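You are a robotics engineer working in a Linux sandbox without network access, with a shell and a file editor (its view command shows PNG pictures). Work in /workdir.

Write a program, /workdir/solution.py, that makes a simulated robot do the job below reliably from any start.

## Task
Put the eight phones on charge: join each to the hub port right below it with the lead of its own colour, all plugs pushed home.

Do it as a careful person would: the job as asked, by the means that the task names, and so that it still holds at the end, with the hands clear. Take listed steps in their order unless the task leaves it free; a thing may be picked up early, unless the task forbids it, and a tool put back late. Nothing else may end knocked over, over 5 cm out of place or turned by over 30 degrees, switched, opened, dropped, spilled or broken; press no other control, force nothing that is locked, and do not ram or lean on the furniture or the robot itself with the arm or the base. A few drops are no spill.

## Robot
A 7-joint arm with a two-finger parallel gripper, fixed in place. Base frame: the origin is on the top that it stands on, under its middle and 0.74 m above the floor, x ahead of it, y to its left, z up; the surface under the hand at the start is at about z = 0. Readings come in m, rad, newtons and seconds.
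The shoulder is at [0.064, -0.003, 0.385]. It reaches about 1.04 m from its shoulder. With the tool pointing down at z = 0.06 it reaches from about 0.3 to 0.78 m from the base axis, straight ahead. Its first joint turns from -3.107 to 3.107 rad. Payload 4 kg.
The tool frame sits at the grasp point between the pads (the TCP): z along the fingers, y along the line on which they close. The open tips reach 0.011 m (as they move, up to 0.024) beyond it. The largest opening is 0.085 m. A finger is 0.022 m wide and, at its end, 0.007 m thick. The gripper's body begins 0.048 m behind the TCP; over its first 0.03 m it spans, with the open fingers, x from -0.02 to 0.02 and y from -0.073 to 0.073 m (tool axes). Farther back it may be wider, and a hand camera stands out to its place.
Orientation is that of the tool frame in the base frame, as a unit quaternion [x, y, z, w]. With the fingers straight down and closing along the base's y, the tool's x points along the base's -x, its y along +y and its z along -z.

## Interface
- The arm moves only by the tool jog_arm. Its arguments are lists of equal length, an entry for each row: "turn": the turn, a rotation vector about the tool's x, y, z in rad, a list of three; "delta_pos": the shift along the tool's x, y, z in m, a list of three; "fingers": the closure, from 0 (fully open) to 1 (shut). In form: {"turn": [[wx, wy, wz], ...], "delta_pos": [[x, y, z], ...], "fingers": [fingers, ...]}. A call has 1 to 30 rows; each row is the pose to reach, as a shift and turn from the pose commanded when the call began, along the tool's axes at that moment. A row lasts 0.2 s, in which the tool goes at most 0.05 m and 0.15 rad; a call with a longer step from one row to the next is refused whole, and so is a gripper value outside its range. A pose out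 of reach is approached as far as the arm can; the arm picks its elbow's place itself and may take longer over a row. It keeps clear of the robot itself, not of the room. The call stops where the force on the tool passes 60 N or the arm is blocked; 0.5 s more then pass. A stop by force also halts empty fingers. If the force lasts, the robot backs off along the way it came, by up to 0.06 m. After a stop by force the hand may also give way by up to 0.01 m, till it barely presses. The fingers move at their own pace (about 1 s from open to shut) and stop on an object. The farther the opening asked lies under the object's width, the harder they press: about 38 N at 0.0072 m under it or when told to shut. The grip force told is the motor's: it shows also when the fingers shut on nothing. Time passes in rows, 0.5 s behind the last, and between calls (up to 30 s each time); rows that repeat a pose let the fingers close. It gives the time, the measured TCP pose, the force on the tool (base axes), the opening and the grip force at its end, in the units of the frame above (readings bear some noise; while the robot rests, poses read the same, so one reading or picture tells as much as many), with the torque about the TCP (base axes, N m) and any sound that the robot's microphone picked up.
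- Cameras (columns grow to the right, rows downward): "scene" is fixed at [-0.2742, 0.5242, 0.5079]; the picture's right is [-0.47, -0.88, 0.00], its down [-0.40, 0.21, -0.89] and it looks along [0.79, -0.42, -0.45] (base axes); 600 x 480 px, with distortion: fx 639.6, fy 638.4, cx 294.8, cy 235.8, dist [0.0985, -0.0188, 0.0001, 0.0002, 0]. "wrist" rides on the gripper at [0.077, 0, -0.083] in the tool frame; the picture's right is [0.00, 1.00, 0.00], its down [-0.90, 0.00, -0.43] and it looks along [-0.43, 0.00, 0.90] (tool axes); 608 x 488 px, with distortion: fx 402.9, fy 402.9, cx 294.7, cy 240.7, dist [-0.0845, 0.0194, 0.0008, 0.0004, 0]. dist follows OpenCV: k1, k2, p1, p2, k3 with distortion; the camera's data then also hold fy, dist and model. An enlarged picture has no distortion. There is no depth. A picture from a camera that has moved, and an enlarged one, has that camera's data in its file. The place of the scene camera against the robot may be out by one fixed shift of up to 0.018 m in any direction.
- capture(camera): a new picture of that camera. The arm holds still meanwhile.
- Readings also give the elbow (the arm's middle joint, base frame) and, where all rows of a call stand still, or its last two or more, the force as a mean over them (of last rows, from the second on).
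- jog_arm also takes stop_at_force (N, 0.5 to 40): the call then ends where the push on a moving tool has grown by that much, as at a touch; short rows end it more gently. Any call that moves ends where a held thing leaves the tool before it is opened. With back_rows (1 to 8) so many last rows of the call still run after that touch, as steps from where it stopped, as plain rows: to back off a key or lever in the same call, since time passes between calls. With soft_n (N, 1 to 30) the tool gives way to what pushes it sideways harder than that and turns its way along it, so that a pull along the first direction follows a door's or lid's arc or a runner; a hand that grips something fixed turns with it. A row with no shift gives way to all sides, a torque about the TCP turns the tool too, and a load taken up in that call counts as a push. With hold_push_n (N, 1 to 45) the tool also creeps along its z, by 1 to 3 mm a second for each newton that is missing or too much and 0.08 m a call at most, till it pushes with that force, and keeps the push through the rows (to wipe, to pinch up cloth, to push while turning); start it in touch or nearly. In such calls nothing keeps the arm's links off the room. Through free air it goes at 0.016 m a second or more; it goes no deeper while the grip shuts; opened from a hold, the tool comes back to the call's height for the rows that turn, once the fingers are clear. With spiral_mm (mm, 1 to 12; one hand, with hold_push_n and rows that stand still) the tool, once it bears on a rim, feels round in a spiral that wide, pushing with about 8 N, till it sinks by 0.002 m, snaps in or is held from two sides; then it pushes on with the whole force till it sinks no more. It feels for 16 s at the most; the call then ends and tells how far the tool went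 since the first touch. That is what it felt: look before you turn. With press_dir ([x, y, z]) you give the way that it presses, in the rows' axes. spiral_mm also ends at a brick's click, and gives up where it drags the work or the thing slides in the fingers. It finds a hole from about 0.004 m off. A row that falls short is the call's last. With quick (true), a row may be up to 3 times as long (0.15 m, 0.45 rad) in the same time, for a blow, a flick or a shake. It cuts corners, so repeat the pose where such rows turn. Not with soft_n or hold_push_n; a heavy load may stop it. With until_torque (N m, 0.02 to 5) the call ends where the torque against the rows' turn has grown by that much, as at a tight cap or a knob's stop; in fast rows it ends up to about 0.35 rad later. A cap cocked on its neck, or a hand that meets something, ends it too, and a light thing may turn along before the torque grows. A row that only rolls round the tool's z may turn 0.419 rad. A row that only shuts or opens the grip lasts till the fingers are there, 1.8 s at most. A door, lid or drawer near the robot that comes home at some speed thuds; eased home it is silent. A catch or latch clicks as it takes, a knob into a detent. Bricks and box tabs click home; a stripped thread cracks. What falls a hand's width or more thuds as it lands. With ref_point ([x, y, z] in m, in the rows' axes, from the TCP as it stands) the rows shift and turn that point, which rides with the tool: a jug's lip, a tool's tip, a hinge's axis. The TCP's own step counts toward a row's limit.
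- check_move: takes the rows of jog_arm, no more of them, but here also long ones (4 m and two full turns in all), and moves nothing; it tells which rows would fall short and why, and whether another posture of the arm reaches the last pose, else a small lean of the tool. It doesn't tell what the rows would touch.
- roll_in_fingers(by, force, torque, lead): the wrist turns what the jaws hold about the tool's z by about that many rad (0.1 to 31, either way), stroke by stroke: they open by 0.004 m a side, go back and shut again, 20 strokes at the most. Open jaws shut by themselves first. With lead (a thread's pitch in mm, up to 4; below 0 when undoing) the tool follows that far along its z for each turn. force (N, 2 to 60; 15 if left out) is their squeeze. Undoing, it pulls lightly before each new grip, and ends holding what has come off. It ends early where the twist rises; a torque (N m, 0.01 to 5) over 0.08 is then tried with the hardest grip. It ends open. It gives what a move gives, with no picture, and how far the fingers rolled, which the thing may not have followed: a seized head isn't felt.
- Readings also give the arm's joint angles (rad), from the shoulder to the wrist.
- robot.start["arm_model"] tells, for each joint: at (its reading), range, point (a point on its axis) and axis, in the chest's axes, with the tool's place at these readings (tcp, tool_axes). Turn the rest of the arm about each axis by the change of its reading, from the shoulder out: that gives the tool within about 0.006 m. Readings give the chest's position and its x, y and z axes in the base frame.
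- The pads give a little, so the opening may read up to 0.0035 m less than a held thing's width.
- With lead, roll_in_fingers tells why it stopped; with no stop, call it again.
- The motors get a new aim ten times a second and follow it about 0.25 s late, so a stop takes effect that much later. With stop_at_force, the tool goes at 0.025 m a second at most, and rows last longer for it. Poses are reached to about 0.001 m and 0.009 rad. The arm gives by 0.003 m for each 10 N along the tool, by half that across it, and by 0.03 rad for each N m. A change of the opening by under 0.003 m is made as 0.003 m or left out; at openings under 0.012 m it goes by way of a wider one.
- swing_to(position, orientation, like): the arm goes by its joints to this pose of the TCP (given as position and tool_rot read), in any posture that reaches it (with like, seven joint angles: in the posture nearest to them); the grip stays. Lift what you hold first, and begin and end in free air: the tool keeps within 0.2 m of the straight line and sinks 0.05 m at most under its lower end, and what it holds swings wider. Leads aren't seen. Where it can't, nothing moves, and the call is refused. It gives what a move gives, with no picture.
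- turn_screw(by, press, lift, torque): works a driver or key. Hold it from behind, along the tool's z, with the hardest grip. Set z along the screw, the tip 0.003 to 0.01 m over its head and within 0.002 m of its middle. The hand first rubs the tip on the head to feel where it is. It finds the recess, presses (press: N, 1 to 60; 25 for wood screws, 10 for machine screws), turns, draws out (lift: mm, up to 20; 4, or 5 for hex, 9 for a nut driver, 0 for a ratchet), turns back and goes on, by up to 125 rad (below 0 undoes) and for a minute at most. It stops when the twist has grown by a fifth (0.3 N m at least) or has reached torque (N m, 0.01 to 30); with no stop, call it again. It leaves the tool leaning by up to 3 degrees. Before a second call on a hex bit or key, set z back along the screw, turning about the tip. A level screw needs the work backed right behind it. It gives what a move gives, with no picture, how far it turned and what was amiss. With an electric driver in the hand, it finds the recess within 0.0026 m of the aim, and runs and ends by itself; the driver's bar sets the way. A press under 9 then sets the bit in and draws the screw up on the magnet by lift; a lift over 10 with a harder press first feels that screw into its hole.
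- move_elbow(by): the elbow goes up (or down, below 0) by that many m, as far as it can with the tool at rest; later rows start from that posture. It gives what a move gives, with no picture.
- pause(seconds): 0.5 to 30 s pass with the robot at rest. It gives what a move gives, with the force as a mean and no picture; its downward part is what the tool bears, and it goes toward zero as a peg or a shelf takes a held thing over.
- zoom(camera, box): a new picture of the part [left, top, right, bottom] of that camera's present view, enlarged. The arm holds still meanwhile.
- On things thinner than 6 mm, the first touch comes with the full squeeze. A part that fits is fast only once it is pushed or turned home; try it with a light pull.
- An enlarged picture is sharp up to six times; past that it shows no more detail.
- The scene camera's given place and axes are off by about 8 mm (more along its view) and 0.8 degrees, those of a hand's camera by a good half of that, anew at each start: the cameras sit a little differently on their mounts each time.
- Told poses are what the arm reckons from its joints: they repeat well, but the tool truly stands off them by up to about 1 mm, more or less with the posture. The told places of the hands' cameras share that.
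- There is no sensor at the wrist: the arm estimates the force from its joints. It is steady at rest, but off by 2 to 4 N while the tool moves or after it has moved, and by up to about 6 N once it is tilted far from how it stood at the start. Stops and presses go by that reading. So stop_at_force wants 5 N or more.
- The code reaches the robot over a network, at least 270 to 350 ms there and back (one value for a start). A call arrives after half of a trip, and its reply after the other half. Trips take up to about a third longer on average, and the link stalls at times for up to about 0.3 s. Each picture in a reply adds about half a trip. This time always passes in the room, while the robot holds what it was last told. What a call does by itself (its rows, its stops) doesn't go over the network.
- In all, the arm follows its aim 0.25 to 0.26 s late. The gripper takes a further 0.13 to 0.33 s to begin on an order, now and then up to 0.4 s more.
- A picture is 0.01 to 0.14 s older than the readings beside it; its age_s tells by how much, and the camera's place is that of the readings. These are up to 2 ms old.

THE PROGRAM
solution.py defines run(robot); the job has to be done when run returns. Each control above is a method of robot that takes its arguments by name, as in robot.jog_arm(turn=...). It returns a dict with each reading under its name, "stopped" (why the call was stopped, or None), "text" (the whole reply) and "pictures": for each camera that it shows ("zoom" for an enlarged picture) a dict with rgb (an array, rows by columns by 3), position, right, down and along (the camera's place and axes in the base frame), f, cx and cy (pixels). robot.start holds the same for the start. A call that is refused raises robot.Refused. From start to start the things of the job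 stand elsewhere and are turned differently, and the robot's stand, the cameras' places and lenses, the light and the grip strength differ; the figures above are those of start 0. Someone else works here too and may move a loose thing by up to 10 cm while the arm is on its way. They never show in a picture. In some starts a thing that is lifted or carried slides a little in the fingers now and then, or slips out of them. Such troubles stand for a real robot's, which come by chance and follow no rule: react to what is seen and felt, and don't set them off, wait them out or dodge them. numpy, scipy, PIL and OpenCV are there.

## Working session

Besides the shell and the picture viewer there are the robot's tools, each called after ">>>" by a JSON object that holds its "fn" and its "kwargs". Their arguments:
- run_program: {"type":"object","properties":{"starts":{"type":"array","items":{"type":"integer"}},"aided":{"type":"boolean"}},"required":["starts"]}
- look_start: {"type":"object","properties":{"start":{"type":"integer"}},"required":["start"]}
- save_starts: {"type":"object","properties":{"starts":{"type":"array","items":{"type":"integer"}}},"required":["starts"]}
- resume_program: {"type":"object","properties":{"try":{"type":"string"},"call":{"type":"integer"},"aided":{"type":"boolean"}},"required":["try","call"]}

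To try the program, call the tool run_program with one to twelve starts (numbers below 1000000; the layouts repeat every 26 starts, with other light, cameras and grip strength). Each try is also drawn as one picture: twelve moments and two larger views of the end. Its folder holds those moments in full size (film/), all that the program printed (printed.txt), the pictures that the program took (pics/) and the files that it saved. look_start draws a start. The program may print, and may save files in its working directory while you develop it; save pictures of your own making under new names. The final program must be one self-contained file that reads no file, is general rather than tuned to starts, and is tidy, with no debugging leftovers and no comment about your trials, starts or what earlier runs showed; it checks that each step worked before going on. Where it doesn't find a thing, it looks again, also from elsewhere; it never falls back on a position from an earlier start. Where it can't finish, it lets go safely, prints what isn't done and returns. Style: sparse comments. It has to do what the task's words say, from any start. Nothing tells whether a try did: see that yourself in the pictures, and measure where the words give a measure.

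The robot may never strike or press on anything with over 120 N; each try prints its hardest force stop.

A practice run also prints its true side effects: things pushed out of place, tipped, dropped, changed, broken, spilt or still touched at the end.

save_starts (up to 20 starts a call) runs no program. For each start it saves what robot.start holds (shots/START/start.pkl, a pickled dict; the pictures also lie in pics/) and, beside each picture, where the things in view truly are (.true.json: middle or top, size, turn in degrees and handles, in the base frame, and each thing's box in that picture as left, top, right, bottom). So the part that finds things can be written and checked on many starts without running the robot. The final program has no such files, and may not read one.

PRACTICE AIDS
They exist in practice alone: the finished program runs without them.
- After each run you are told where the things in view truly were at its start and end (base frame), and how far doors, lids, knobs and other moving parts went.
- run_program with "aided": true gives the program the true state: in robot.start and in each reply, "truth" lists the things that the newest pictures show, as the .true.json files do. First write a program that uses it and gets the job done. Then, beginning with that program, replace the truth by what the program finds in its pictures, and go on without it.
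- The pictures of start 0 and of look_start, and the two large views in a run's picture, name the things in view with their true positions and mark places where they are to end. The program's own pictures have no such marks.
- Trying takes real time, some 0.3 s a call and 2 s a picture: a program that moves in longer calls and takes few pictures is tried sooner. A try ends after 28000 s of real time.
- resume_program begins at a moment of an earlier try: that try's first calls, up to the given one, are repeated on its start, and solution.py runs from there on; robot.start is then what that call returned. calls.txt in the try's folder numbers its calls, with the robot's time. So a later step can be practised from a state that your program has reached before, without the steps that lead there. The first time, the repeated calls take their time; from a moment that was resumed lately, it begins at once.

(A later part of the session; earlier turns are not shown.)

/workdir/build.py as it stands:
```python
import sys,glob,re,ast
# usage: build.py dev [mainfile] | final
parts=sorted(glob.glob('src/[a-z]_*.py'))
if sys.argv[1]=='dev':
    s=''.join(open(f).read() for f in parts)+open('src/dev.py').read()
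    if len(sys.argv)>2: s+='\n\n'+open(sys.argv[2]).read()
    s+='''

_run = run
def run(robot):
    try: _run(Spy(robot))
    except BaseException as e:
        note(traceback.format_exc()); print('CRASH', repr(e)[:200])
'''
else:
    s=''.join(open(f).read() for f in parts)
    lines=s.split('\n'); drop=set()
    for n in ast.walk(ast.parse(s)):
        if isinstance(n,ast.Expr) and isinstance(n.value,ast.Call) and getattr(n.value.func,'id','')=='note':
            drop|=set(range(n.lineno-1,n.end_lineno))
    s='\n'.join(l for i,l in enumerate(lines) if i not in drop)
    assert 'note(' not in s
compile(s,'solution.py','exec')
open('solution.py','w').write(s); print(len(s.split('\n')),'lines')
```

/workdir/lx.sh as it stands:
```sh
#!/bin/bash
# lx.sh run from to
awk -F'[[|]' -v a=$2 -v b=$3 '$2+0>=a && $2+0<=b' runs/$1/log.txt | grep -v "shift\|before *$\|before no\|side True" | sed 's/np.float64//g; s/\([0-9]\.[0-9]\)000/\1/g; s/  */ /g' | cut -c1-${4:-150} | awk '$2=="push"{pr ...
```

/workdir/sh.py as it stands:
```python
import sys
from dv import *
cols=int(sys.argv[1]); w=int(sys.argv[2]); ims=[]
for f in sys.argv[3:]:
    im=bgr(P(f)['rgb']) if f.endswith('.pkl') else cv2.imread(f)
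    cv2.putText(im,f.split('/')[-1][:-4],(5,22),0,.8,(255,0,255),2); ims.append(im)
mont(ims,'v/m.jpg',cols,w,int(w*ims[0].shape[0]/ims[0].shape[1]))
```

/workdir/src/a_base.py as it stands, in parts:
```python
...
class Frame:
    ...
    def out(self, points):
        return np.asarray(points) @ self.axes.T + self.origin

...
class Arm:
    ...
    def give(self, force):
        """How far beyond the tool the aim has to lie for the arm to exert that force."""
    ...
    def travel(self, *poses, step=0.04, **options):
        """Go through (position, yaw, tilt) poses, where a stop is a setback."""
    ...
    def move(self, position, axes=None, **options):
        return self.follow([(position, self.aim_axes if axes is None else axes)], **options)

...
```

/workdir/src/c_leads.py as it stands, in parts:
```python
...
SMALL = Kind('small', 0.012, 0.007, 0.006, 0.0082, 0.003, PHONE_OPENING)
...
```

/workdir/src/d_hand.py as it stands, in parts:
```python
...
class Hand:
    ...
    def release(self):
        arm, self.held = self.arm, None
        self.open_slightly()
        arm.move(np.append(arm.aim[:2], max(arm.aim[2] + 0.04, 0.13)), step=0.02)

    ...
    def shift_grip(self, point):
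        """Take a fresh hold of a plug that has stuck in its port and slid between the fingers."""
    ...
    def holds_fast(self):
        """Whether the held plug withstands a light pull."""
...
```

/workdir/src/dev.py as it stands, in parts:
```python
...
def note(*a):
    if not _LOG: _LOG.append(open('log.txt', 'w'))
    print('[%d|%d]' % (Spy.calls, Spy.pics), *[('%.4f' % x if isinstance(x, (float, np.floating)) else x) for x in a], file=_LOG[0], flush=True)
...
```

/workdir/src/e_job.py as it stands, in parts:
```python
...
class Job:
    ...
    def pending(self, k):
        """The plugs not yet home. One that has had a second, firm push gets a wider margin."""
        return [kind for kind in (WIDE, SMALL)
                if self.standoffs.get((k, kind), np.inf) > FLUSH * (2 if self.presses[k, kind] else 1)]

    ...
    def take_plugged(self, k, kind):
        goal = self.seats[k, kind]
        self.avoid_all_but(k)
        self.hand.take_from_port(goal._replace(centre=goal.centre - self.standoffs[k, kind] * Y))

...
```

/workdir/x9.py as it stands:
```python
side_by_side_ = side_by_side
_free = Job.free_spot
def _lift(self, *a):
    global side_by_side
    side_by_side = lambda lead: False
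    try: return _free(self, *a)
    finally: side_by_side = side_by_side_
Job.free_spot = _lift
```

>>> {"fn": "run_program", "kwargs": {"starts": [311,303,304,305,266,272]}}

```text
start 311: the program ran to its end; ended at 1209 s after 737 calls; force stops 0; side effects: none; picture: runs/039_start311/film.png
truly, at the start (base frame, m): red charging lead middle [0.339, 0.163, 0.004]; wide red plug middle [0.344, 0.234, 0.004], turned -18.0 degrees; small red plug middle [0.376, 0.224, 0.004], turned -17.0 degrees; yellow charging lead middle [0.561, 0.207, 0.002]; wide yellow plug middle [0.547, 0.279, 0.004], turned -2.0 degrees; small yellow plug middle [0.581, 0.276, 0.004], turned -2.0 degrees; blue charging lead middle [0.296, 0.187, 0.003]; wide blue plug middle [0.261, 0.251, 0.004], turned 17.0 degrees; small blue plug middle [0.293, 0.257, 0.004], turned 15.0 degrees; white charging lead middle [0.388, 0.251, 0.002]; wide white plug middle [0.339, 0.307, 0.004], turned 7.0 degrees; small white plug middle [0.373, 0.31, 0.004], turned 7.0 degrees; green charging lead middle [0.709, 0.238, 0.002]; wide green plug middle [0.688, 0.307, 0.004], turned 4.0 degrees; small green plug middle [0.722, 0.308, 0.004], turned 4.0 degrees; purple charging lead middle [0.769, 0.115, 0.002]
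truly, at the end (base frame, m): red charging lead middle [0.317, 0.31, 0.052]; wide red plug middle [0.297, 0.342, 0.033], turned 0.0 degrees; small red plug middle [0.298, 0.395, 0.079], turned 0.0 degrees; yellow charging lead middle [0.388, 0.329, 0.047]; wide yellow plug middle [0.363, 0.342, 0.032], turned 0.0 degrees; small yellow plug middle [0.363, 0.395, 0.079], turned 0.0 degrees; blue charging lead middle [0.459, 0.332, 0.05]; wide blue plug middle [0.429, 0.342, 0.032], turned 0.0 degrees; small blue plug middle [0.428, 0.395, 0.079], turned 0.0 degrees; white charging lead middle [0.528, 0.338, 0.058]; wide white plug middle [0.495, 0.342, 0.032], turned 0.0 degrees; small white plug middle [0.495, 0.395, 0.079], turned 0.0 degrees; green charging lead middle [0.584, 0.323, 0.044]; wide green plug middle [0.561, 0.342, 0.032], turned 0.0 degrees; small green plug middle [0.561, 0.395, 0.079], turned 0.0 degrees; purple charging lead middle [0.65, 0.324, 0.046]
All phones are on charge.

start 303: the program ran to its end; ended at 1122 s after 676 calls; force stops 0; side effects: none; picture: runs/039_start303/film.png
truly, at the start (base frame, m): red charging lead middle [0.342, 0.189, 0.002]; wide red plug middle [0.331, 0.261, 0.004], turned -4.0 degrees; small red plug middle [0.365, 0.257, 0.004], turned -4.0 degrees; yellow charging lead middle [0.575, 0.165, 0.002]; wide yellow plug middle [0.544, 0.231, 0.004], turned 12.0 degrees; small yellow plug middle [0.577, 0.237, 0.004], turned 12.0 degrees; blue charging lead middle [0.265, 0.242, 0.002]; wide blue plug middle [0.25, 0.313, 0.004], turned -2.0 degrees; small blue plug middle [0.284, 0.311, 0.004], turned -2.0 degrees; white charging lead middle [0.449, 0.143, 0.002]; wide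 white plug middle [0.422, 0.21, 0.004], turned 9.0 degrees; small white plug middle [0.455, 0.214, 0.004], turned 9.0 degrees; green charging lead middle [0.701, 0.135, 0.002]; wide green plug middle [0.675, 0.203, 0.004], turned 7.0 degrees; small green plug middle [0.709, 0.206, 0.004], turned 7.0 degrees; purple charging lead middle [0.745, 0.237, 0.002]
truly, at the end (base frame, m): red charging lead middle [0.32, 0.32, 0.048]; wide red plug middle [0.297, 0.342, 0.032], turned 0.0 degrees; small red plug middle [0.298, 0.395, 0.079], turned 0.0 degrees; yellow charging lead middle [0.387, 0.327, 0.047]; wide yellow plug middle [0.363, 0.342, 0.032], turned 0.0 degrees; small yellow plug middle [0.363, 0.395, 0.079], turned 0.0 degrees; blue charging lead middle [0.45, 0.31, 0.051]; wide blue plug middle [0.429, 0.342, 0.032], turned 0.0 degrees; small blue plug middle [0.43, 0.395, 0.079], turned 0.0 degrees; white charging lead middle [0.519, 0.323, 0.044]; wide white plug middle [0.495, 0.342, 0.032], turned 0.0 degrees; small white plug middle [0.495, 0.395, 0.079], turned 0.0 degrees; green charging lead middle [0.583, 0.322, 0.044]; wide green plug middle [0.561, 0.342, 0.032], turned 0.0 degrees; small green plug middle [0.56, 0.395, 0.079], turned 0.0 degrees; purple charging lead middle [0.65, 0.324, 0.045]
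All phones are on charge.

start 304: the program ran to its end; ended at 1405 s after 872 calls; force stops 0; side effects: none; picture: runs/039_start304/film.png
truly, at the start (base frame, m): red charging lead middle [0.273, -0.075, 0.002]; wide red plug middle [0.311, -0.013, 0.004], turned -45.0 degrees; small red plug middle [0.334, -0.039, 0.004], turned -45.0 degrees; yellow charging lead middle [0.467, -0.209, 0.002]; wide yellow plug middle [0.49, -0.141, 0.004], turned -33.0 degrees; small yellow plug middle [0.518, -0.16, 0.004], turned -33.0 degrees; blue charging lead middle [0.176, -0.046, 0.002]; wide blue plug middle [0.234, -0.002, 0.004], turned -66.0 degrees; small blue plug middle [0.246, -0.034, 0.004], turned -66.0 degrees; white charging lead middle [0.344, -0.068, 0.002]; wide white plug middle [0.375, -0.002, 0.004], turned -41.0 degrees; small white plug middle [0.4, -0.025, 0.004], turned -41.0 degrees; green charging lead middle [0.492, -0.351, 0.003]; wide green plug middle [0.525, -0.285, 0.004], turned -39.0 degrees; small green plug middle [0.549, -0.308, 0.004], turned -39.0 degrees; purple charging lead middle [0.514, -0.431, 0.002]
truly, at the end (base frame, m): red charging lead middle [0.347, 0.036, 0.047]; wide red plug middle [0.346, 0.067, 0.032], turned -45.0 degrees; small red plug middle [0.384, 0.104, 0.079], turned -45.0 degrees; yellow charging lead middle [0.395, -0.009, 0.043]; wide yellow plug middle [0.393, 0.02, 0.032], turned -45.0 degrees; small yellow plug middle [0.43, 0.058, 0.079], turned -45.0 degrees; blue charging lead middle [0.447, -0.054, 0.048]; wide blue plug middle [0.439, -0.026, 0.032], turned -45.0 degrees; small blue plug middle [0.477, 0.011, 0.079], turned -45.0 degrees; white charging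 lead middle [0.49, -0.103, 0.045]; wide white plug middle [0.486, -0.073, 0.031], turned -45.0 degrees; small white plug middle [0.523, -0.035, 0.079], turned -45.0 degrees; green charging lead middle [0.523, -0.156, 0.052]; wide green plug middle [0.532, -0.119, 0.032], turned -45.0 degrees; small green plug middle [0.57, -0.082, 0.079], turned -45.0 degrees; purple charging lead middle [0.581, -0.196, 0.044]
All phones are on charge.

start 305: the program ran to its end; ended at 1158 s after 702 calls; force stops 0; side effects: none; picture: runs/039_start305/film.png
truly, at the start (base frame, m): red charging lead middle [0.356, 0.153, 0.003]; wide red plug middle [0.325, 0.216, 0.004], turned 14.0 degrees; small red plug middle [0.351, 0.225, 0.004], turned 17.0 degrees; yellow charging lead middle [0.559, 0.232, 0.002]; wide yellow plug middle [0.544, 0.303, 0.004], turned -2.0 degrees; small yellow plug middle [0.578, 0.301, 0.004], turned -2.0 degrees; blue charging lead middle [0.355, 0.239, 0.004]; wide blue plug middle [0.31, 0.297, 0.004], turned 27.0 degrees; small blue plug middle [0.337, 0.305, 0.004], turned 28.0 degrees; white charging lead middle [0.401, 0.233, 0.005]; wide white plug middle [0.383, 0.298, 0.004], turned -2.0 degrees; small white plug middle [0.413, 0.306, 0.004], turned 4.0 degrees; green charging lead middle [0.688, 0.145, 0.002]; wide green plug middle [0.685, 0.217, 0.004], turned -11.0 degrees; small green plug middle [0.718, 0.209, 0.004], turned -11.0 degrees; purple charging lead middle [0.783, 0.184, 0.002]
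truly, at the end (base frame, m): red charging lead middle [0.319, 0.314, 0.047]; wide red plug middle [0.297, 0.342, 0.032], turned 0.0 degrees; small red plug middle [0.297, 0.395, 0.079], turned 0.0 degrees; yellow charging lead middle [0.386, 0.324, 0.043]; wide yellow plug middle [0.363, 0.342, 0.032], turned 0.0 degrees; small yellow plug middle [0.363, 0.395, 0.079], turned 0.0 degrees; blue charging lead middle [0.452, 0.32, 0.043]; wide blue plug middle [0.429, 0.342, 0.032], turned 0.0 degrees; small blue plug middle [0.43, 0.395, 0.079], turned 0.0 degrees; white charging lead middle [0.516, 0.324, 0.049]; wide white plug middle [0.495, 0.342, 0.032], turned 0.0 degrees; small white plug middle [0.495, 0.395, 0.079], turned 0.0 degrees; green charging lead middle [0.584, 0.323, 0.044]; wide green plug middle [0.561, 0.342, 0.032], turned 0.0 degrees; small green plug middle [0.561, 0.395, 0.079], turned 0.0 degrees; purple charging lead middle [0.65, 0.324, 0.045]
All phones are on charge.

start 266: the program ran to its end; ended at 1457 s after 872 calls; force stops 0; side effects: none; picture: runs/039_start266/film.png
truly, at the start (base frame, m): red charging lead middle [0.366, 0.109, 0.002]; wide red plug middle [0.34, 0.177, 0.004], turned 7.0 degrees; small red plug middle [0.374, 0.18, 0.004], turned 7.0 degrees; yellow charging lead middle [0.56, 0.191, 0.002]; wide yellow plug middle [0.54, 0.261, 0.004], turned 3.0 degrees; small yellow plug middle [0.574, 0.262, 0.004], turned 3.0 degrees; blue charging lead middle [0.284, 0.113, 0.002]; wide blue plug middle [0.271, 0.184, 0.004], turned -3.0 degrees; small blue plug middle [0.305, 0.181, 0.004], turned -3.0 degrees; white charging lead middle [0.41, 0.192, 0.002]; wide white plug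 middle [0.406, 0.264, 0.004], turned -10.0 degrees; small white plug middle [0.439, 0.257, 0.004], turned -10.0 degrees; green charging lead middle [0.679, 0.101, 0.002]; wide green plug middle [0.678, 0.174, 0.004], turned -13.0 degrees; small green plug middle [0.711, 0.165, 0.004], turned -13.0 degrees; purple charging lead middle [0.803, 0.136, 0.002]
truly, at the end (base frame, m): red charging lead middle [0.32, 0.27, 0.047]; wide red plug middle [0.297, 0.292, 0.032], turned 0.0 degrees; small red plug middle [0.297, 0.345, 0.079], turned 0.0 degrees; yellow charging lead middle [0.386, 0.276, 0.043]; wide yellow plug middle [0.363, 0.292, 0.032], turned 0.0 degrees; small yellow plug middle [0.364, 0.345, 0.079], turned 0.0 degrees; blue charging lead middle [0.443, 0.258, 0.062]; wide blue plug middle [0.429, 0.292, 0.032], turned 0.0 degrees; small blue plug middle [0.43, 0.345, 0.079], turned 0.0 degrees; white charging lead middle [0.516, 0.26, 0.051]; wide white plug middle [0.495, 0.292, 0.032], turned 0.0 degrees; small white plug middle [0.495, 0.345, 0.079], turned 0.0 degrees; green charging lead middle [0.583, 0.27, 0.046]; wide green plug middle [0.561, 0.292, 0.032], turned 0.0 degrees; small green plug middle [0.561, 0.345, 0.079], turned 0.0 degrees; purple charging lead middle [0.646, 0.262, 0.045]
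All phones are on charge.

start 272: the program ran to its end; ended at 1127 s after 681 calls; force stops 0; side effects: none; picture: runs/039_start272/film.png
truly, at the start (base frame, m): red charging lead middle [0.36, 0.151, 0.002]; wide red plug middle [0.341, 0.22, 0.004], turned 2.0 degrees; small red plug middle [0.375, 0.22, 0.004], turned 2.0 degrees; yellow charging lead middle [0.551, 0.177, 0.002]; wide yellow plug middle [0.546, 0.25, 0.004], turned -10.0 degrees; small yellow plug middle [0.579, 0.243, 0.004], turned -10.0 degrees; blue charging lead middle [0.263, 0.136, 0.002]; wide blue plug middle [0.268, 0.208, 0.004], turned -18.0 degrees; small blue plug middle [0.3, 0.196, 0.004], turned -18.0 degrees; white charging lead middle [0.404, 0.234, 0.002]; wide white plug middle [0.361, 0.293, 0.004], turned 23.0 degrees; small white plug middle [0.393, 0.305, 0.004], turned 23.0 degrees; green charging lead middle [0.696, 0.237, 0.002]; wide green plug middle [0.682, 0.308, 0.004], turned -2.0 degrees; small green plug middle [0.716, 0.305, 0.004], turned -2.0 degrees; purple charging lead middle [0.758, 0.216, 0.002]
truly, at the end (base frame, m): red charging lead middle [0.321, 0.325, 0.045]; wide red plug middle [0.297, 0.342, 0.032], turned 0.0 degrees; small red plug middle [0.297, 0.395, 0.079], turned 0.0 degrees; yellow charging lead middle [0.386, 0.325, 0.045]; wide yellow plug middle [0.363, 0.342, 0.032], turned 0.0 degrees; small yellow plug middle [0.363, 0.395, 0.079], turned 0.0 degrees; blue charging lead middle [0.449, 0.313, 0.043]; wide blue plug middle [0.429, 0.342, 0.032], turned 0.0 degrees; small blue plug middle [0.429, 0.395, 0.079], turned 0.0 degrees; white charging lead middle [0.518, 0.323, 0.042]; wide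 white plug middle [0.495, 0.342, 0.032], turned 0.0 degrees; small white plug middle [0.495, 0.395, 0.079], turned 0.0 degrees; green charging lead middle [0.584, 0.321, 0.044]; wide green plug middle [0.561, 0.342, 0.032], turned 0.0 degrees; small green plug middle [0.561, 0.395, 0.079], turned 0.0 degrees; purple charging lead middle [0.648, 0.322, 0.043]
All phones are on charge.
```

```bash
cd /workdir; python3 lg.py 039; cat sm2.py; python3 - <<'E'
import re,glob
for f in sorted(glob.glob('runs/039_*/log.txt')):
    lifted=set(); out=[]
    for l in open(f):
        m=re.search(r'park (\d) lift',l)
        if m: lifted.add(m[1])
        m=re.search(r'close (\d) (wide|small) \[(.*?)\] yaw (\S+) pitch (\S+)',l)
        if m and m[1] in lifted:
            x,y,z=map(float,m[3].split())
            out.append('%s w(y%s p%s)'%(m[1],m[4],m[5]) if m[2]=='wide' else 's(%.0f,%.0f,%s p%s) |'%(x*1000,y*1000,m[4],m[5]))
    print(f[5:-8],' '.join(out))
E
```

```text
039_start266 871|279  |0: l2 l3.*.* |1:.*.* |2: l6.*.* |3: l3 l3.*...* |4: l7.*.* |5:.*.* |6:.*.* |7:.* <811|253 a finger has landed on somethi>.*
039_start272 680|202  |0: l2 l3.*.* |1: l6.*.* |2:.*.* |3:.*.* |4: l7.*.* |5:.*.* |6:.*.* |7:.*.*
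039_start303 675|202  |0: l2.*.* |1: l3 l6.*.* |2:.*.* |3: l7.*.* |4:.*.* |5:.*.* |6:.*.* |7:.*.*
039_start304 871|283  |0: l2 l3 {118|45 slip}.*.* |1: l6.*.* |2:.*.* |3:.*.* |4: l4 l7 l4.*.* |5:.*.* |6:.*.* |7:.*.*
039_start305 701|208  |0: l0 l3 l2.*.* |1: l6.*.* |2:.*.* |3:.*.* |4: l7.*.* |5:.*.* |6:.*.* |7:.*.*
039_start311 736|220  |0:.*...* |1: l2 l3 l6.*.* |2: s2.*.* |3:.*.* |4: l7.*.* |5:.*.* |6:.*.* |7:.*.*
import re,glob,sys,numpy as np,cv2
R=[]
for run in sys.argv[1:]:
  for f in sorted(glob.glob('runs/%s_start*/log.txt'%run)):
    if '033_start19' in f: continue
    hist={k:'' for k in range(8)}; wide=None; cur=None
    for l in open(f):
        m=re.search(r'park (\d) (\w)',l)
        if m: hist[int(m[1])]+=m[2]
        m=re.search(r'\[(\d+)\|\d+\] close (\d) (\w+) \[(.*?)\] yaw (\S+) pitch (\S+)',l)
        if m and m[3]=='wide': cur=int(m[2]); wide=(np.array(m[4].split(),float),float(m[5]),float(m[6]))
        elif m and wide: R.append((f[5:-8],cur,hist[cur],wide,np.array(m[4].split(),float)[:2],float(m[5]))); hist[cur]+='H'; wide=None
        m=re.search(r'cannot \(array\(\[(.*?)\]\), (\S+)\)',l)
        if m and wide: R.append((f[5:-8],cur,hist[cur],wide,np.array(m[1].split(','),float)[:2],np.degrees(float(m[2])))); hist[cur]+='H'; wide=None
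print(len(R))
im=np.full((520,640,3),255,np.uint8)
for r in R:
    p=np.array([200+r[4][0]*3000,20-r[4][1]*3000]); d=np.array([-np.sin(np.radians(r[5])),-np.cos(np.radians(r[5]))])*14
    col={'':(0,0,0),'l':(0,0,255),'d':(0,160,0),'H':(255,0,0)}[r[2][-1:]]
    cv2.circle(im,tuple(p.astype(int)),2,col,-1); cv2.line(im,tuple(p.astype(int)),tuple((p+d).astype(int)),col,1)
cv2.line(im,(200,20),(200,500),(200,200,200)); cv2.line(im,(0,20),(640,20),(200,200,200))
cv2.imwrite('v/m.jpg',im)
for r in sorted(R,key=lambda r:-r[4][1])[:26]: print(r[0],r[1],r[2],np.round(r[3][0][:2],2),r[3][1:],'->',np.round(r[4],3),round(r[5]))
039_start266 2 w(y-25 p1) s(65,-107,-49 p-2) | 3 w(y-18 p1) s(65,-86,-36 p1) | 6 w(y-20 p-1) s(70,-118,-54 p-1) | 7 w(y-34 p-2) s(63,-82,-19 p-0) | s(56,-89,-37 p-1) |
039_start272 2 w(y-29 p2) s(61,-95,-20 p11) | 3 w(y-83 p5) s(42,-40,-1 p0) | 6 w(y-35 p-1) s(43,-51,12 p-1) | 7 w(y-35 p0) s(62,-63,-25 p1) |
039_start303 2 w(y-24 p1) s(70,-89,-41 p-1) | 3 w(y-20 p0) s(72,-82,-36 p2) | 6 w(y72 p-0) s(70,-87,-39 p-2) | 7 w(y-77 p5) s(60,-88,-32 p-0) |
039_start304 2 w(y-23 p0) s(71,-86,-41 p0) | 3 w(y-22 p0) s(75,-81,-35 p0) | 4 w(y-84 p4) s(54,-98,-24 p1) | 6 w(y69 p1) s(69,-84,-37 p-1) | 7 w(y-82 p3) s(60,-91,-36 p0) |
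039_start305 0 w(y-57 p1) s(69,-94,-43 p-0) | 2 w(y-24 p1) s(50,-51,-5 p1) | 3 w(y-17 p1) s(74,-88,-44 p0) | 6 w(y-23 p-0) s(66,-117,-57 p-0) | 7 w(y9 p-0) s(34,-131,-55 p-1) |
039_start311 2 w(y50 p1) s(68,-70,-27 p2) | 3 w(y-41 p2) s(60,-42,-12 p5) | 6 w(y73 p1) s(67,-86,-36 p-0) | 7 w(y-22 p1) s(58,-95,-37 p-0) |
```

```bash
cd /workdir && cat > lp.py <<'E'
import cv2,glob,numpy as np,re,sys
ims=[]
for f in sorted(glob.glob('runs/%s_*/log.txt'%sys.argv[1])):
    pend=None
    for l in open(f):
        m=re.search(r'park (\d) (lift|drag) \[.*?\] \[(.*?)\] (\S+)',l)
        if m and m[2] in sys.argv[2:]: pend=(m[1],np.array(m[3].split(),float),float(m[4]))
        m=re.search(r' scan .* (map\d+)',l)
        if m and pend:
            im=cv2.copyMakeBorder(cv2.imread(f[:-7]+m[1]+'.jpg'),200,200,200,200,0)
            c=pend[1][:2]+0.06*np.array([-np.sin(pend[2]),np.cos(pend[2])])
            x,y=int((c[0]+.16)*1000)+200,int(-c[1]*1000)+200
            im=im[y-110:y+110,x-110:x+130].copy(); cv2.putText(im,'%s k%s %s'%(f.split('start')[1][:3],pend[0],m[1][3:]),(3,14),0,.5,(255,0,0),1)
            ims.append(im); pend=None
ims+=[np.zeros_like(ims[0])]*(-len(ims)%8)
cv2.imwrite('v/m.jpg',np.vstack([np.hstack(ims[i:i+8]) for i in range(0,len(ims),8)]))
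E
python3 lp.py 039 lift
```

```text
(no output)
```

View /workdir/v/m.jpg

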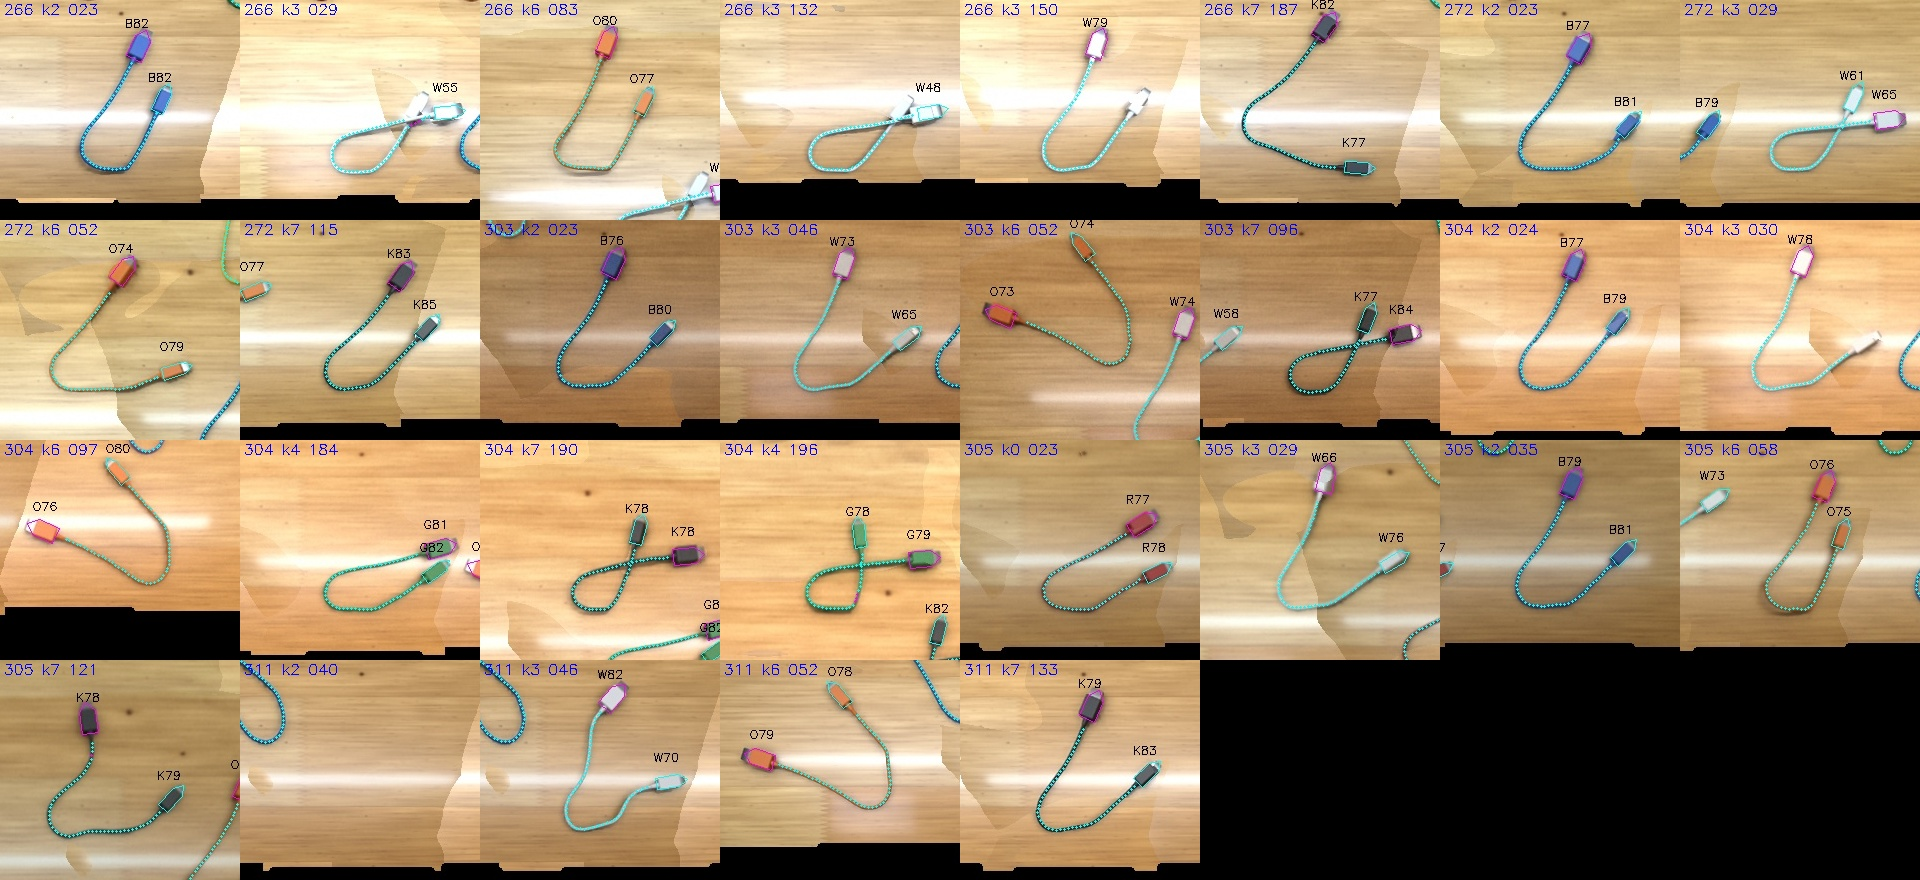

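```bash
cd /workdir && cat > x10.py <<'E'
_push = Hand.push
_n = Counter()
def push(self, home, regrip=True):
    _n['p'] += regrip
    if regrip and _n['p'] % 3 == 0:
        arm = self.arm
        for force in (5, 9):
            arm.move(home - (self.held.nose - 0.002) * Y + arm.give(force * Y), step=0.003, hold=1, loaded=True)
            arm.move(home - 0.004 * Y + arm.give(force * Y), step=0.003, hold=1, loaded=True)
        arm.move(arm.position, step=0.004, hold=1, loaded=True)
        note('EV forced', (home - arm.position)[1] * 1000)
        if (home - arm.position)[1] < self.held.nose - 0.002 and self.holds_fast():
            self.shift_grip(home - 0.0035 * Y - 0.003 * Z)
            _push(self, home - 0.003 * Z, regrip=False)
            return True
    return _push(self, home, regrip)
Hand.push = push
_connect = Job.connect
def connect(self, k):
    _connect(self, k)
    if k in (2, 7) and not _n[k] and not self.pending(k):
        _n[k] = 1
        note('EV sabotage')
        try:
            self.take_plugged(k - 1, SMALL)
            arm = self.arm
            arm.travel((arm.position - (0.02 if k == 7 else 0.06) * Y + 0.01 * X, 0.0, self.hand.tilt), step=0.005)
        except Setback as s: note('SETBACK', s)
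        self.hand.release()
Job.connect = connect
E
python3 build.py dev x10.py
```

```text
1648 lines
```

>>> {"fn": "run_program", "kwargs": {"starts": [311,303,0,304]}}

```text
start 311: the program ran to its end; ended at 4354 s after 2666 calls; force stops 0; side effects: none; picture: runs/040_start311/film.png
truly, at the start (base frame, m): red charging lead middle [0.339, 0.163, 0.004]; wide red plug middle [0.344, 0.234, 0.004], turned -18.0 degrees; small red plug middle [0.376, 0.224, 0.004], turned -17.0 degrees; yellow charging lead middle [0.561, 0.207, 0.002]; wide yellow plug middle [0.547, 0.279, 0.004], turned -2.0 degrees; small yellow plug middle [0.581, 0.276, 0.004], turned -2.0 degrees; blue charging lead middle [0.296, 0.187, 0.003]; wide blue plug middle [0.261, 0.251, 0.004], turned 17.0 degrees; small blue plug middle [0.293, 0.257, 0.004], turned 15.0 degrees; white charging lead middle [0.388, 0.251, 0.002]; wide white plug middle [0.339, 0.307, 0.004], turned 7.0 degrees; small white plug middle [0.373, 0.31, 0.004], turned 7.0 degrees; green charging lead middle [0.709, 0.238, 0.002]; wide green plug middle [0.688, 0.307, 0.004], turned 4.0 degrees; small green plug middle [0.722, 0.308, 0.004], turned 4.0 degrees; purple charging lead middle [0.769, 0.115, 0.002]
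truly, at the end (base frame, m): red charging lead middle [0.32, 0.327, 0.044]; wide red plug middle [0.297, 0.342, 0.032], turned 0.0 degrees; small red plug middle [0.298, 0.395, 0.079], turned 0.0 degrees; yellow charging lead middle [0.388, 0.326, 0.046]; wide yellow plug middle [0.363, 0.342, 0.032], turned 0.0 degrees; small yellow plug middle [0.362, 0.395, 0.079], turned -1.0 degrees; blue charging lead middle [0.446, 0.309, 0.052]; wide blue plug middle [0.429, 0.342, 0.033], turned 0.0 degrees; small blue plug middle [0.429, 0.395, 0.079], turned 0.0 degrees; white charging lead middle [0.532, 0.346, 0.057]; wide white plug middle [0.495, 0.342, 0.032], turned 0.0 degrees; small white plug middle [0.494, 0.395, 0.079], turned 0.0 degrees; green charging lead middle [0.586, 0.327, 0.046]; wide green plug middle [0.561, 0.342, 0.032], turned 0.0 degrees; small green plug middle [0.561, 0.395, 0.079], turned 0.0 degrees; purple charging lead middle [0.664, 0.336, 0.043]
All phones are on charge.

start 303: the program ran to its end; ended at 10586 s after 6162 calls; force stops 0; side effects: none; picture: runs/040_start303/film.png
truly, at the start (base frame, m): red charging lead middle [0.342, 0.189, 0.002]; wide red plug middle [0.331, 0.261, 0.004], turned -4.0 degrees; small red plug middle [0.365, 0.257, 0.004], turned -4.0 degrees; yellow charging lead middle [0.575, 0.165, 0.002]; wide yellow plug middle [0.544, 0.231, 0.004], turned 12.0 degrees; small yellow plug middle [0.577, 0.237, 0.004], turned 12.0 degrees; blue charging lead middle [0.265, 0.242, 0.002]; wide blue plug middle [0.25, 0.313, 0.004], turned -2.0 degrees; small blue plug middle [0.284, 0.311, 0.004], turned -2.0 degrees; white charging lead middle [0.449, 0.143, 0.002];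 wide white plug middle [0.422, 0.21, 0.004], turned 9.0 degrees; small white plug middle [0.455, 0.214, 0.004], turned 9.0 degrees; green charging lead middle [0.701, 0.135, 0.002]; wide green plug middle [0.675, 0.203, 0.004], turned 7.0 degrees; small green plug middle [0.709, 0.206, 0.004], turned 7.0 degrees; purple charging lead middle [0.745, 0.237, 0.002]
truly, at the end (base frame, m): red charging lead middle [0.326, 0.325, 0.041]; wide red plug middle [0.297, 0.342, 0.032], turned 0.0 degrees; small red plug middle [0.297, 0.395, 0.079], turned 0.0 degrees; yellow charging lead middle [0.378, 0.044, 0.009]; wide yellow plug middle [0.357, 0.111, 0.007], turned -24.0 degrees; small yellow plug middle [0.436, 0.103, 0.005], turned -16.0 degrees; blue charging lead middle [0.451, 0.315, 0.042]; wide blue plug middle [0.429, 0.342, 0.032], turned 0.0 degrees; small blue plug middle [0.429, 0.395, 0.079], turned 0.0 degrees; white charging lead middle [0.517, 0.321, 0.044]; wide white plug middle [0.495, 0.342, 0.032], turned 0.0 degrees; small white plug middle [0.495, 0.395, 0.078], turned 0.0 degrees; green charging lead middle [0.585, 0.326, 0.045]; wide green plug middle [0.561, 0.342, 0.032], turned 0.0 degrees; small green plug middle [0.561, 0.395, 0.079], turned 0.0 degrees; purple charging lead middle [0.649, 0.228, 0.021]
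Not on charge: the phones at ports [2, 6, 7].

start 0: the program ran to its end; ended at 2808 s after 1666 calls; force stops 0; side effects: none; picture: runs/040_start0/film.png
truly, at the start (base frame, m): red charging lead middle [0.296, 0.216, 0.002]; wide red plug middle [0.287, 0.287, 0.004], turned -6.0 degrees; small red plug middle [0.321, 0.282, 0.004], turned -6.0 degrees; yellow charging lead middle [0.517, 0.221, 0.002]; wide yellow plug middle [0.5, 0.291, 0.004], turned 0.0 degrees; small yellow plug middle [0.534, 0.29, 0.004], turned 0.0 degrees; blue charging lead middle [0.253, 0.135, 0.002]; wide blue plug middle [0.225, 0.202, 0.004], turned 9.0 degrees; small blue plug middle [0.259, 0.206, 0.004], turned 9.0 degrees; white charging lead middle [0.376, 0.222, 0.002]; wide white plug middle [0.359, 0.292, 0.004], turned 0.0 degrees; small white plug middle [0.393, 0.291, 0.004], turned 0.0 degrees; green charging lead middle [0.621, 0.154, 0.003]; wide green plug middle [0.639, 0.225, 0.004], turned -28.0 degrees; small green plug middle [0.668, 0.207, 0.004], turned -28.0 degrees; purple charging lead middle [0.675, 0.236, 0.002]
truly, at the end (base frame, m): red charging lead middle [0.274, 0.327, 0.047]; wide red plug middle [0.247, 0.342, 0.032], turned 0.0 degrees; small red plug middle [0.248, 0.395, 0.079], turned 0.0 degrees; yellow charging lead middle [0.337, 0.33, 0.04]; wide yellow plug middle [0.313, 0.342, 0.032], turned 0.0 degrees; small yellow plug middle [0.313, 0.395, 0.079], turned 0.0 degrees; blue charging lead middle [0.404, 0.324, 0.045]; wide blue plug middle [0.379, 0.342, 0.032], turned 0.0 degrees; small blue plug middle [0.379, 0.395, 0.079], turned 0.0 degrees; white charging lead middle [0.468, 0.322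, 0.045]; wide white plug middle [0.445, 0.342, 0.032], turned 0.0 degrees; small white plug middle [0.446, 0.395, 0.079], turned 0.0 degrees; green charging lead middle [0.534, 0.322, 0.043]; wide green plug middle [0.511, 0.342, 0.032], turned 0.0 degrees; small green plug middle [0.511, 0.395, 0.079], turned 0.0 degrees; purple charging lead middle [0.601, 0.326, 0.045]
All phones are on charge.

start 304: the program ran to its end; ended at 7873 s after 4763 calls; force stops 0; side effects: none; picture: runs/040_start304/film.png
truly, at the start (base frame, m): red charging lead middle [0.273, -0.075, 0.002]; wide red plug middle [0.311, -0.013, 0.004], turned -45.0 degrees; small red plug middle [0.334, -0.039, 0.004], turned -45.0 degrees; yellow charging lead middle [0.467, -0.209, 0.002]; wide yellow plug middle [0.49, -0.141, 0.004], turned -33.0 degrees; small yellow plug middle [0.518, -0.16, 0.004], turned -33.0 degrees; blue charging lead middle [0.176, -0.046, 0.002]; wide blue plug middle [0.234, -0.002, 0.004], turned -66.0 degrees; small blue plug middle [0.246, -0.034, 0.004], turned -66.0 degrees; white charging lead middle [0.344, -0.068, 0.002]; wide white plug middle [0.375, -0.002, 0.004], turned -41.0 degrees; small white plug middle [0.4, -0.025, 0.004], turned -41.0 degrees; green charging lead middle [0.492, -0.351, 0.003]; wide green plug middle [0.525, -0.285, 0.004], turned -39.0 degrees; small green plug middle [0.549, -0.308, 0.004], turned -39.0 degrees; purple charging lead middle [0.514, -0.431, 0.002]
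truly, at the end (base frame, m): red charging lead middle [0.335, 0.077, 0.051]; wide red plug middle [0.346, 0.067, 0.032], turned 135.0 degrees; small red plug middle [0.384, 0.105, 0.079], turned 135.0 degrees; yellow charging lead middle [0.347, -0.291, 0.013]; wide yellow plug middle [0.373, -0.254, 0.006], turned -63.0 degrees; small yellow plug middle [0.401, -0.304, 0.005], turned 100.0 degrees; blue charging lead middle [0.426, -0.059, 0.045]; wide blue plug middle [0.439, -0.026, 0.032], turned -45.0 degrees; small blue plug middle [0.477, 0.011, 0.078], turned -45.0 degrees; white charging lead middle [0.495, -0.099, 0.048]; wide white plug middle [0.486, -0.073, 0.032], turned -45.0 degrees; small white plug middle [0.523, -0.035, 0.079], turned -45.0 degrees; green charging lead middle [0.539, -0.148, 0.044]; wide green plug middle [0.532, -0.12, 0.032], turned -45.0 degrees; small green plug middle [0.57, -0.082, 0.079], turned -45.0 degrees; purple charging lead middle [0.59, -0.195, 0.038]
Not on charge: the phones at ports [2].
```

```bash
cd /workdir; python3 lg.py 040 | sed 's/(array(//g; s/\[[0-9]*|[0-9]* unplug/[unplug/g; s/{[0-9]*|[0-9]* \[.pop.\]}/P/g; s/\[[0-9]*|[0-9]* forced[^]]*\]//g; s/\[[0-9]*|[0-9]* pull[^]]*\]//g; s/\[[0-9]*|[0-9]* regrip\]/R/g; s/<Kind[^>]*>//g; s/Kind(name=.\(.\)[^]]*/\1/g; s/,  0.0035//g' | cut -c1-2600
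```

```text
040_start0 1665|445  |0: d2.*.* |1: d3 d6  .*.* |2:.*   R. [301|84 cannot [ 0.0206, -0.0167]), 0.52)] [unplug []] P.*.* [350|93 sabotage] P |1: [369|100 cannot None] [unplug [w] P [390|106 cannot None] [unplug [w] P [410|111 cannot None] [unplug []] P  .* <453|118 the plug is not square in the > <471|125 the plug is not square in the > [unplug []] P.*.* |2:  .* <583|151 the plug does not show clearly> <594|156 the plug does not show clearly> [unplug []] P.* <628|163 the plug does not show clearly> <639|168 the plug does not show clearly> [unplug []] P.* <673|175 the plug does not show clearly> <684|180 the plug does not show clearly> [unplug []] P l2  .*.* |3:.*   R.* |4: l7 d4 l4.*.* |5:  .*.* |6:.*   R.* |7:.*.* [1228|318 sabotage] P |6: [1247|325 cannot None] [unplug [w] P [1268|331 cannot None] [unplug [w] P [1288|336 cannot None] [unplug []] P  .* <1327|343 the hand cannot get at it > <1340|349 the hand cannot get at it > [unplug []] P.* <1375|357 the hand cannot get at it > [1383|360 cannot [-0.0175, -0.0208]), 0.04)] [unplug []] P l7.*~ <1489|393 stopped in row 3: the force on>~ <1502|398 stopped in row 3: the force on> [unplug []] P  .*.* |7:.*  .*
040_start303 6161|1650  |0: d2.*.* |1: d3 d6  .*.* |2:.*  .* [302|83 sabotage] P |1: [321|90 cannot None] [unplug [w] P [342|96 cannot None] [unplug [w] P [362|101 cannot None] [unplug []] P.* <391|107 the plug does not show clearly> <402|112 the plug does not show clearly> [unplug []] P.* <436|119 the plug does not show clearly> <447|124 the plug does not show clearly> [unplug []] P .* <513|140 the plug does not show clearly> <524|145 the plug does not show clearly> [unplug []] P.* <558|152 the plug does not show clearly> <569|157 the plug does not show clearly> [unplug []] P.* <603|164 the plug does not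 show clearly> <614|169 the plug does not show clearly> [unplug []] P d1 l2  .* <728|197 the plug does not show clearly> <739|202 the plug does not show clearly> |1: <753|209 the plug does not show clearly> <764|214 the plug does not show clearly> [unplug []] P.* <798|221 the plug does not show clearly> <809|226 the plug does not show clearly> [unplug []] P.* <843|233 the plug does not show clearly> <854|238 the plug does not show clearly> [unplug []] P  .* <923|254 the plug does not show clearly> <934|259 the plug does not show clearly> [unplug []] P.* <967|266 the plug does not show clearly> <978|271 the plug does not show clearly> [unplug []] P.* <1012|278 the plug does not show clearly> <1023|283 the plug does not show clearly> [unplug []] P d1 s1  .* <1134|311 the plug does not show clearly> <1145|316 the plug does not show clearly> |1: <1159|323 the plug does not show clearly> <1170|328 the plug does not show clearly> [unplug []] P.* <1203|335 the plug does not show clearly> <1214|340 the plug does not show clearly> [unplug []] P.* <1248|347 the plug does not show clearly> <1259|352 the plug does not show clearly> [unplug []] P s1  .* <1349|374 the plug does not show clearly> <1360|379 the plug does not show clearly> [unplug []] P.* <1394|386 the plug does not show clearly> <1405|391 the plug does not show clearly> [unplug []] P.* <1439|398 the plug does not show clearly> <1450|403 the plug does not show clearly> [unplug []] P P d1  .* <1541|425 the plug does not show clearly> <1552|430 the plug does not show clearly> |0: [1566|437 cannot None] [unplug [w] P [1586|442 cannot None] [unplug []] P.*.* |2: d1 d1  .*.* |3: d7 s3~ s3.*   R.* |4:.*.* |5:  .*.* |6: s6.*  .* |7: s7.. .*.* [2236|603 sabotage] P |6: [2255|610 cannot None] [unplug [w] P [2276|616 cannot None]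 [unplug [w] P [2296|621 cannot None] [unplug []] P.* <2325|627 the plug does not show clearly> <2336|632 the plug does not show clearly> [unplug []] P  .* <2377|639 the plug does not show
040_start304 4762|1311  |0: l2 d3.*.* |1: d6  .*.* |2:.*   R.* [309|84 sabotage] P |1: [328|91 cannot None] [unplug [w] P [349|97 cannot None] [unplug [w] P [369|102 cannot None] [unplug []] P.* <405|111 the plug does not show clearly> <422|119 the plug does not show clearly> [unplug []] P {432|120 ['pop, pop']}.*  .* |0: d6 l2 l0 <575|157 a finger has landed on somethi>~ l0.* [646|174 cannot [ 0.0507, -0.0177]), 0.25)] [unplug [w] P [661|177 cannot [ 0.0506, -0.0179]), 0.26)] [unplug [w] P.* |1: ... .. <770|194 the plug did not go in > s1 <793|201 the hand did not get there > l1 s1. ... . <913|222 the plug did not go in > s1.. ... <1003|238 the plug did not go in > ... .. <1079|248 the plug did not go in > l1 s1. ... . <1198|270 the plug did not go in > s1.* <1275|291 the plug is not square in the > <1287|296 the plug does not show clearly> [unplug []] P {1297|297 ['pop, pop']}.* <1322|303 the plug does not show clearly> <1333|308 the plug does not show clearly> [unplug []] P   R. l1.* <1433|331 the plug does not show clearly> <1444|336 the plug does not show clearly> [unplug []] P.* |0: l0 l0  .*.* |1: l1 l1 <1682|407 the lead is no longer there > l1 <1722|425 the lead is no longer there > l1 <1762|443 the lead is no longer there > l1 <1802|461 the lead is no longer there > l1 P.* <1899|493 the plug is not square in the > <1914|498 the plug is not square in the > [unplug []] {1924|499 slip} P .* <1980|514 the plug is not square in the > <1995|519 the plug is not square in the > [unplug []] P.* <2034|526 the plug is not square in the > <2048|531 the plug is not square in the > [2052|532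 press].  R. {2097|538 slip}  .  <2108|538 the plug has shifted in the fi> <2120|544 the plug is no longer there > [unplug []] P l1 <2151|552 the lead is no longer there > l1 l1 l1 |0: [2261|589 cannot None] [unplug []] P.* [2286|592 cannot [ 0.065 , -0.0143]), -0.79)] [unplug []] P.* [2311|595 cannot [ 0.0695, -0.0151]), -0.83)] [unplug []] P <2338|603 the plug is no longer there > <2379|622 the plug is no longer there > l0 <2449|648 the plug is not square in the > s0 l0 l0 l0 l0  .* <2704|728 the plug is not square in the >.* |2:.*   R.* |3: s3.*.* |4: d4  .*.* |5: d7.*  .* |6:.*.* |7:  .*.* [3241|864 sabotage] P |6: [3260|871 cannot None] [unplug [w] P [3281|877 cannot None] [unplug [w] P [3301|882 cannot None] [unplug []] P.* <3328|887 the plug is no longer there > <3339|892 the plug does not show clearly> [unplug []] P  .* <3380|899 the plug does not show clearly> <3389|903 the plug is no longer there > [unplug []] P.*~ <3476|931 stopped in row 3: the force on>~ <349
040_start311 2665|678  |0: l2.*.* |1: d3 d6  .*.* |2:.*   R.* [307|83 sabotage] P |1: [326|90 cannot None] [unplug [w] P [347|96 cannot None] [unplug [w] P <368|102 the hand cannot get at it > <381|108 the hand cannot get at it > [unplug []] P.* [415|115 cannot None] [unplug []] P.* [446|121 cannot None] [unplug []] P  .* [512|136 cannot None] [unplug []] P.* [543|142 cannot None] [unplug []] P.* [574|148 cannot None] [unplug []] P l1 l2  .* [681|172 cannot [ 0.1234, -0.0325]), -1.52)] [unplug []] P.* <710|178 the plug does not show clearly> <721|183 the plug does not show clearly> [unplug []] P.* <753|189 the plug is no longer there > <764|194 the plug does not show clearly> [unplug []] P ...* <848|212 the plug does not show clearly> <863|219 the plug does not show clearly> |1: <883|229 the plug does not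 show clearly> <900|237 the plug does not show clearly> [unplug []] P  .* <942|244 the plug does not show clearly> <953|249 the plug does not show clearly> [unplug []] P.* <987|256 the plug does not show clearly> <998|261 the plug does not show clearly> [unplug []] P l1.*  .* |2:.*.* |3: s3 s3  .*.* |4: d7.*   R.* |5:.*.* |6:  .*.* |7: s7.*  .* [1631|424 sabotage] P |6: [1650|431 cannot None] [unplug [w] P [1671|437 cannot None] [unplug [w] P [1691|442 cannot None] [unplug []] P {1697|442 ['pop, pop']}.* <1722|448 the hand did not get there > [1735|453 cannot None] [unplug []] P.* <1766|459 the hand did not get there > <1780|464 the hand did not get there > [unplug []] P l7  .* <1899|498 the hand did not get there > <1913|503 the hand did not get there > [unplug []] P.* <1949|510 the hand did not get there > <1963|515 the hand did not get there > [unplug []] P.*  .* |5:.* [2073|541 cannot None] [unplug [w] P [2094|547 cannot None] [unplug [w] P <2111|551 the hand cannot get at it > [2121|555 cannot [ 0.0819, -0.0124]), -1.0)] [unplug []] P.* <2148|560 the hand cannot get at it > <2157|564 the hand cannot get at it > [unplug []] P  .* <2196|570 the hand cannot get at it > <2205|574 the hand cannot get at it > [unplug []] P d6.  R.* <2298|595 the hand cannot get at it > <2307|599 the hand cannot get at it > [unplug []] P.* [2335|603 cannot [ 0.0463, -0.0144]), -0.7)] [unplug []] P  .*.  R.* |6:. ... . <2474|623 the plug did not go in >.. .*.* |7:.*   R.*
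```

```bash
cd /workdir && ./lx.sh 040_start303 362 450 130 | grep -v "standoff\|inspect\|sight\|turn"; a=runs/040_start303; b=runs/040_start0; c=runs/040_start311; python3 sh.py 4 480 $a/p086.pkl $a/p087.pkl $a/p104.pkl $a/p105.pkl $a/p106.pkl $a/p107.pkl $a/p116.pkl $a/p119.pkl $b/p115.pkl $b/p118.pkl $b/p148.pkl $b/p151.pkl $c/p112.pkl $c/p175.pkl $c/p178.pkl $c/p445.pkl
```

```text
[362|101] EV cannot None
[362|101] EV unplug []
[366|101] grip wide 0.0160 tilt 0.15 strain -0.150 [-0.0004 -0.8 1.6 ] [-0.2232 -0.1137 0.3639] [ 0.6 0.9 -0.2 2. 0. 0.2 -2.3]
[367|101] ! jog_arm None ['heard: pop']
5.8/6.4 9.1/4.6 14.2/3.1 
[378|102] ! jog_arm None ['heard: snap']
14.9/-1.0 19.8/-1.2 
[389|106] side 0.8538
[391|107] close 1 small [ 0.0562 -0.0634 0.0039] yaw 26 pitch 4 score 0.60 
[391|107] SETBACK 1 the plug does not show clearly 
[400|111] side 0.8342
[402|112] close 1 small [ 0.0549 -0.0645 0.0055] yaw 27 pitch 11 score 0.56 
[402|112] SETBACK 1 the plug does not show clearly 
[406|113] EV unplug []
[410|113] grip wide 0.0160 tilt 0.15 strain -0.150 [ 1.1 -0.0005 2. ] [ 0.0769 0.1861 -0.3361] [ 0.7 0.9 -0.1 2. -0.1 0.2 -2.2]
[411|113] ! jog_arm None ['heard: pop']
3.3/6.5 7.8/4.5 12.8/3.5 
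[422|114] ! jog_arm None ['heard: snap']
11.5/-1.4 16.9/-1.6 19.8/-1.7 
[434|118] side 0.8404
[436|119] close 1 small [ 0.0577 -0.0551 0.0036] yaw 25 pitch 1 score 0.63 
[436|119] SETBACK 1 the plug does not show clearly 
[445|123] side 0.8193
[447|124] close 1 small [ 0.0578 -0.0564 0.0032] yaw 25 pitch 0 score 0.60 
[447|124] SETBACK 1 the plug does not show clearly 
```

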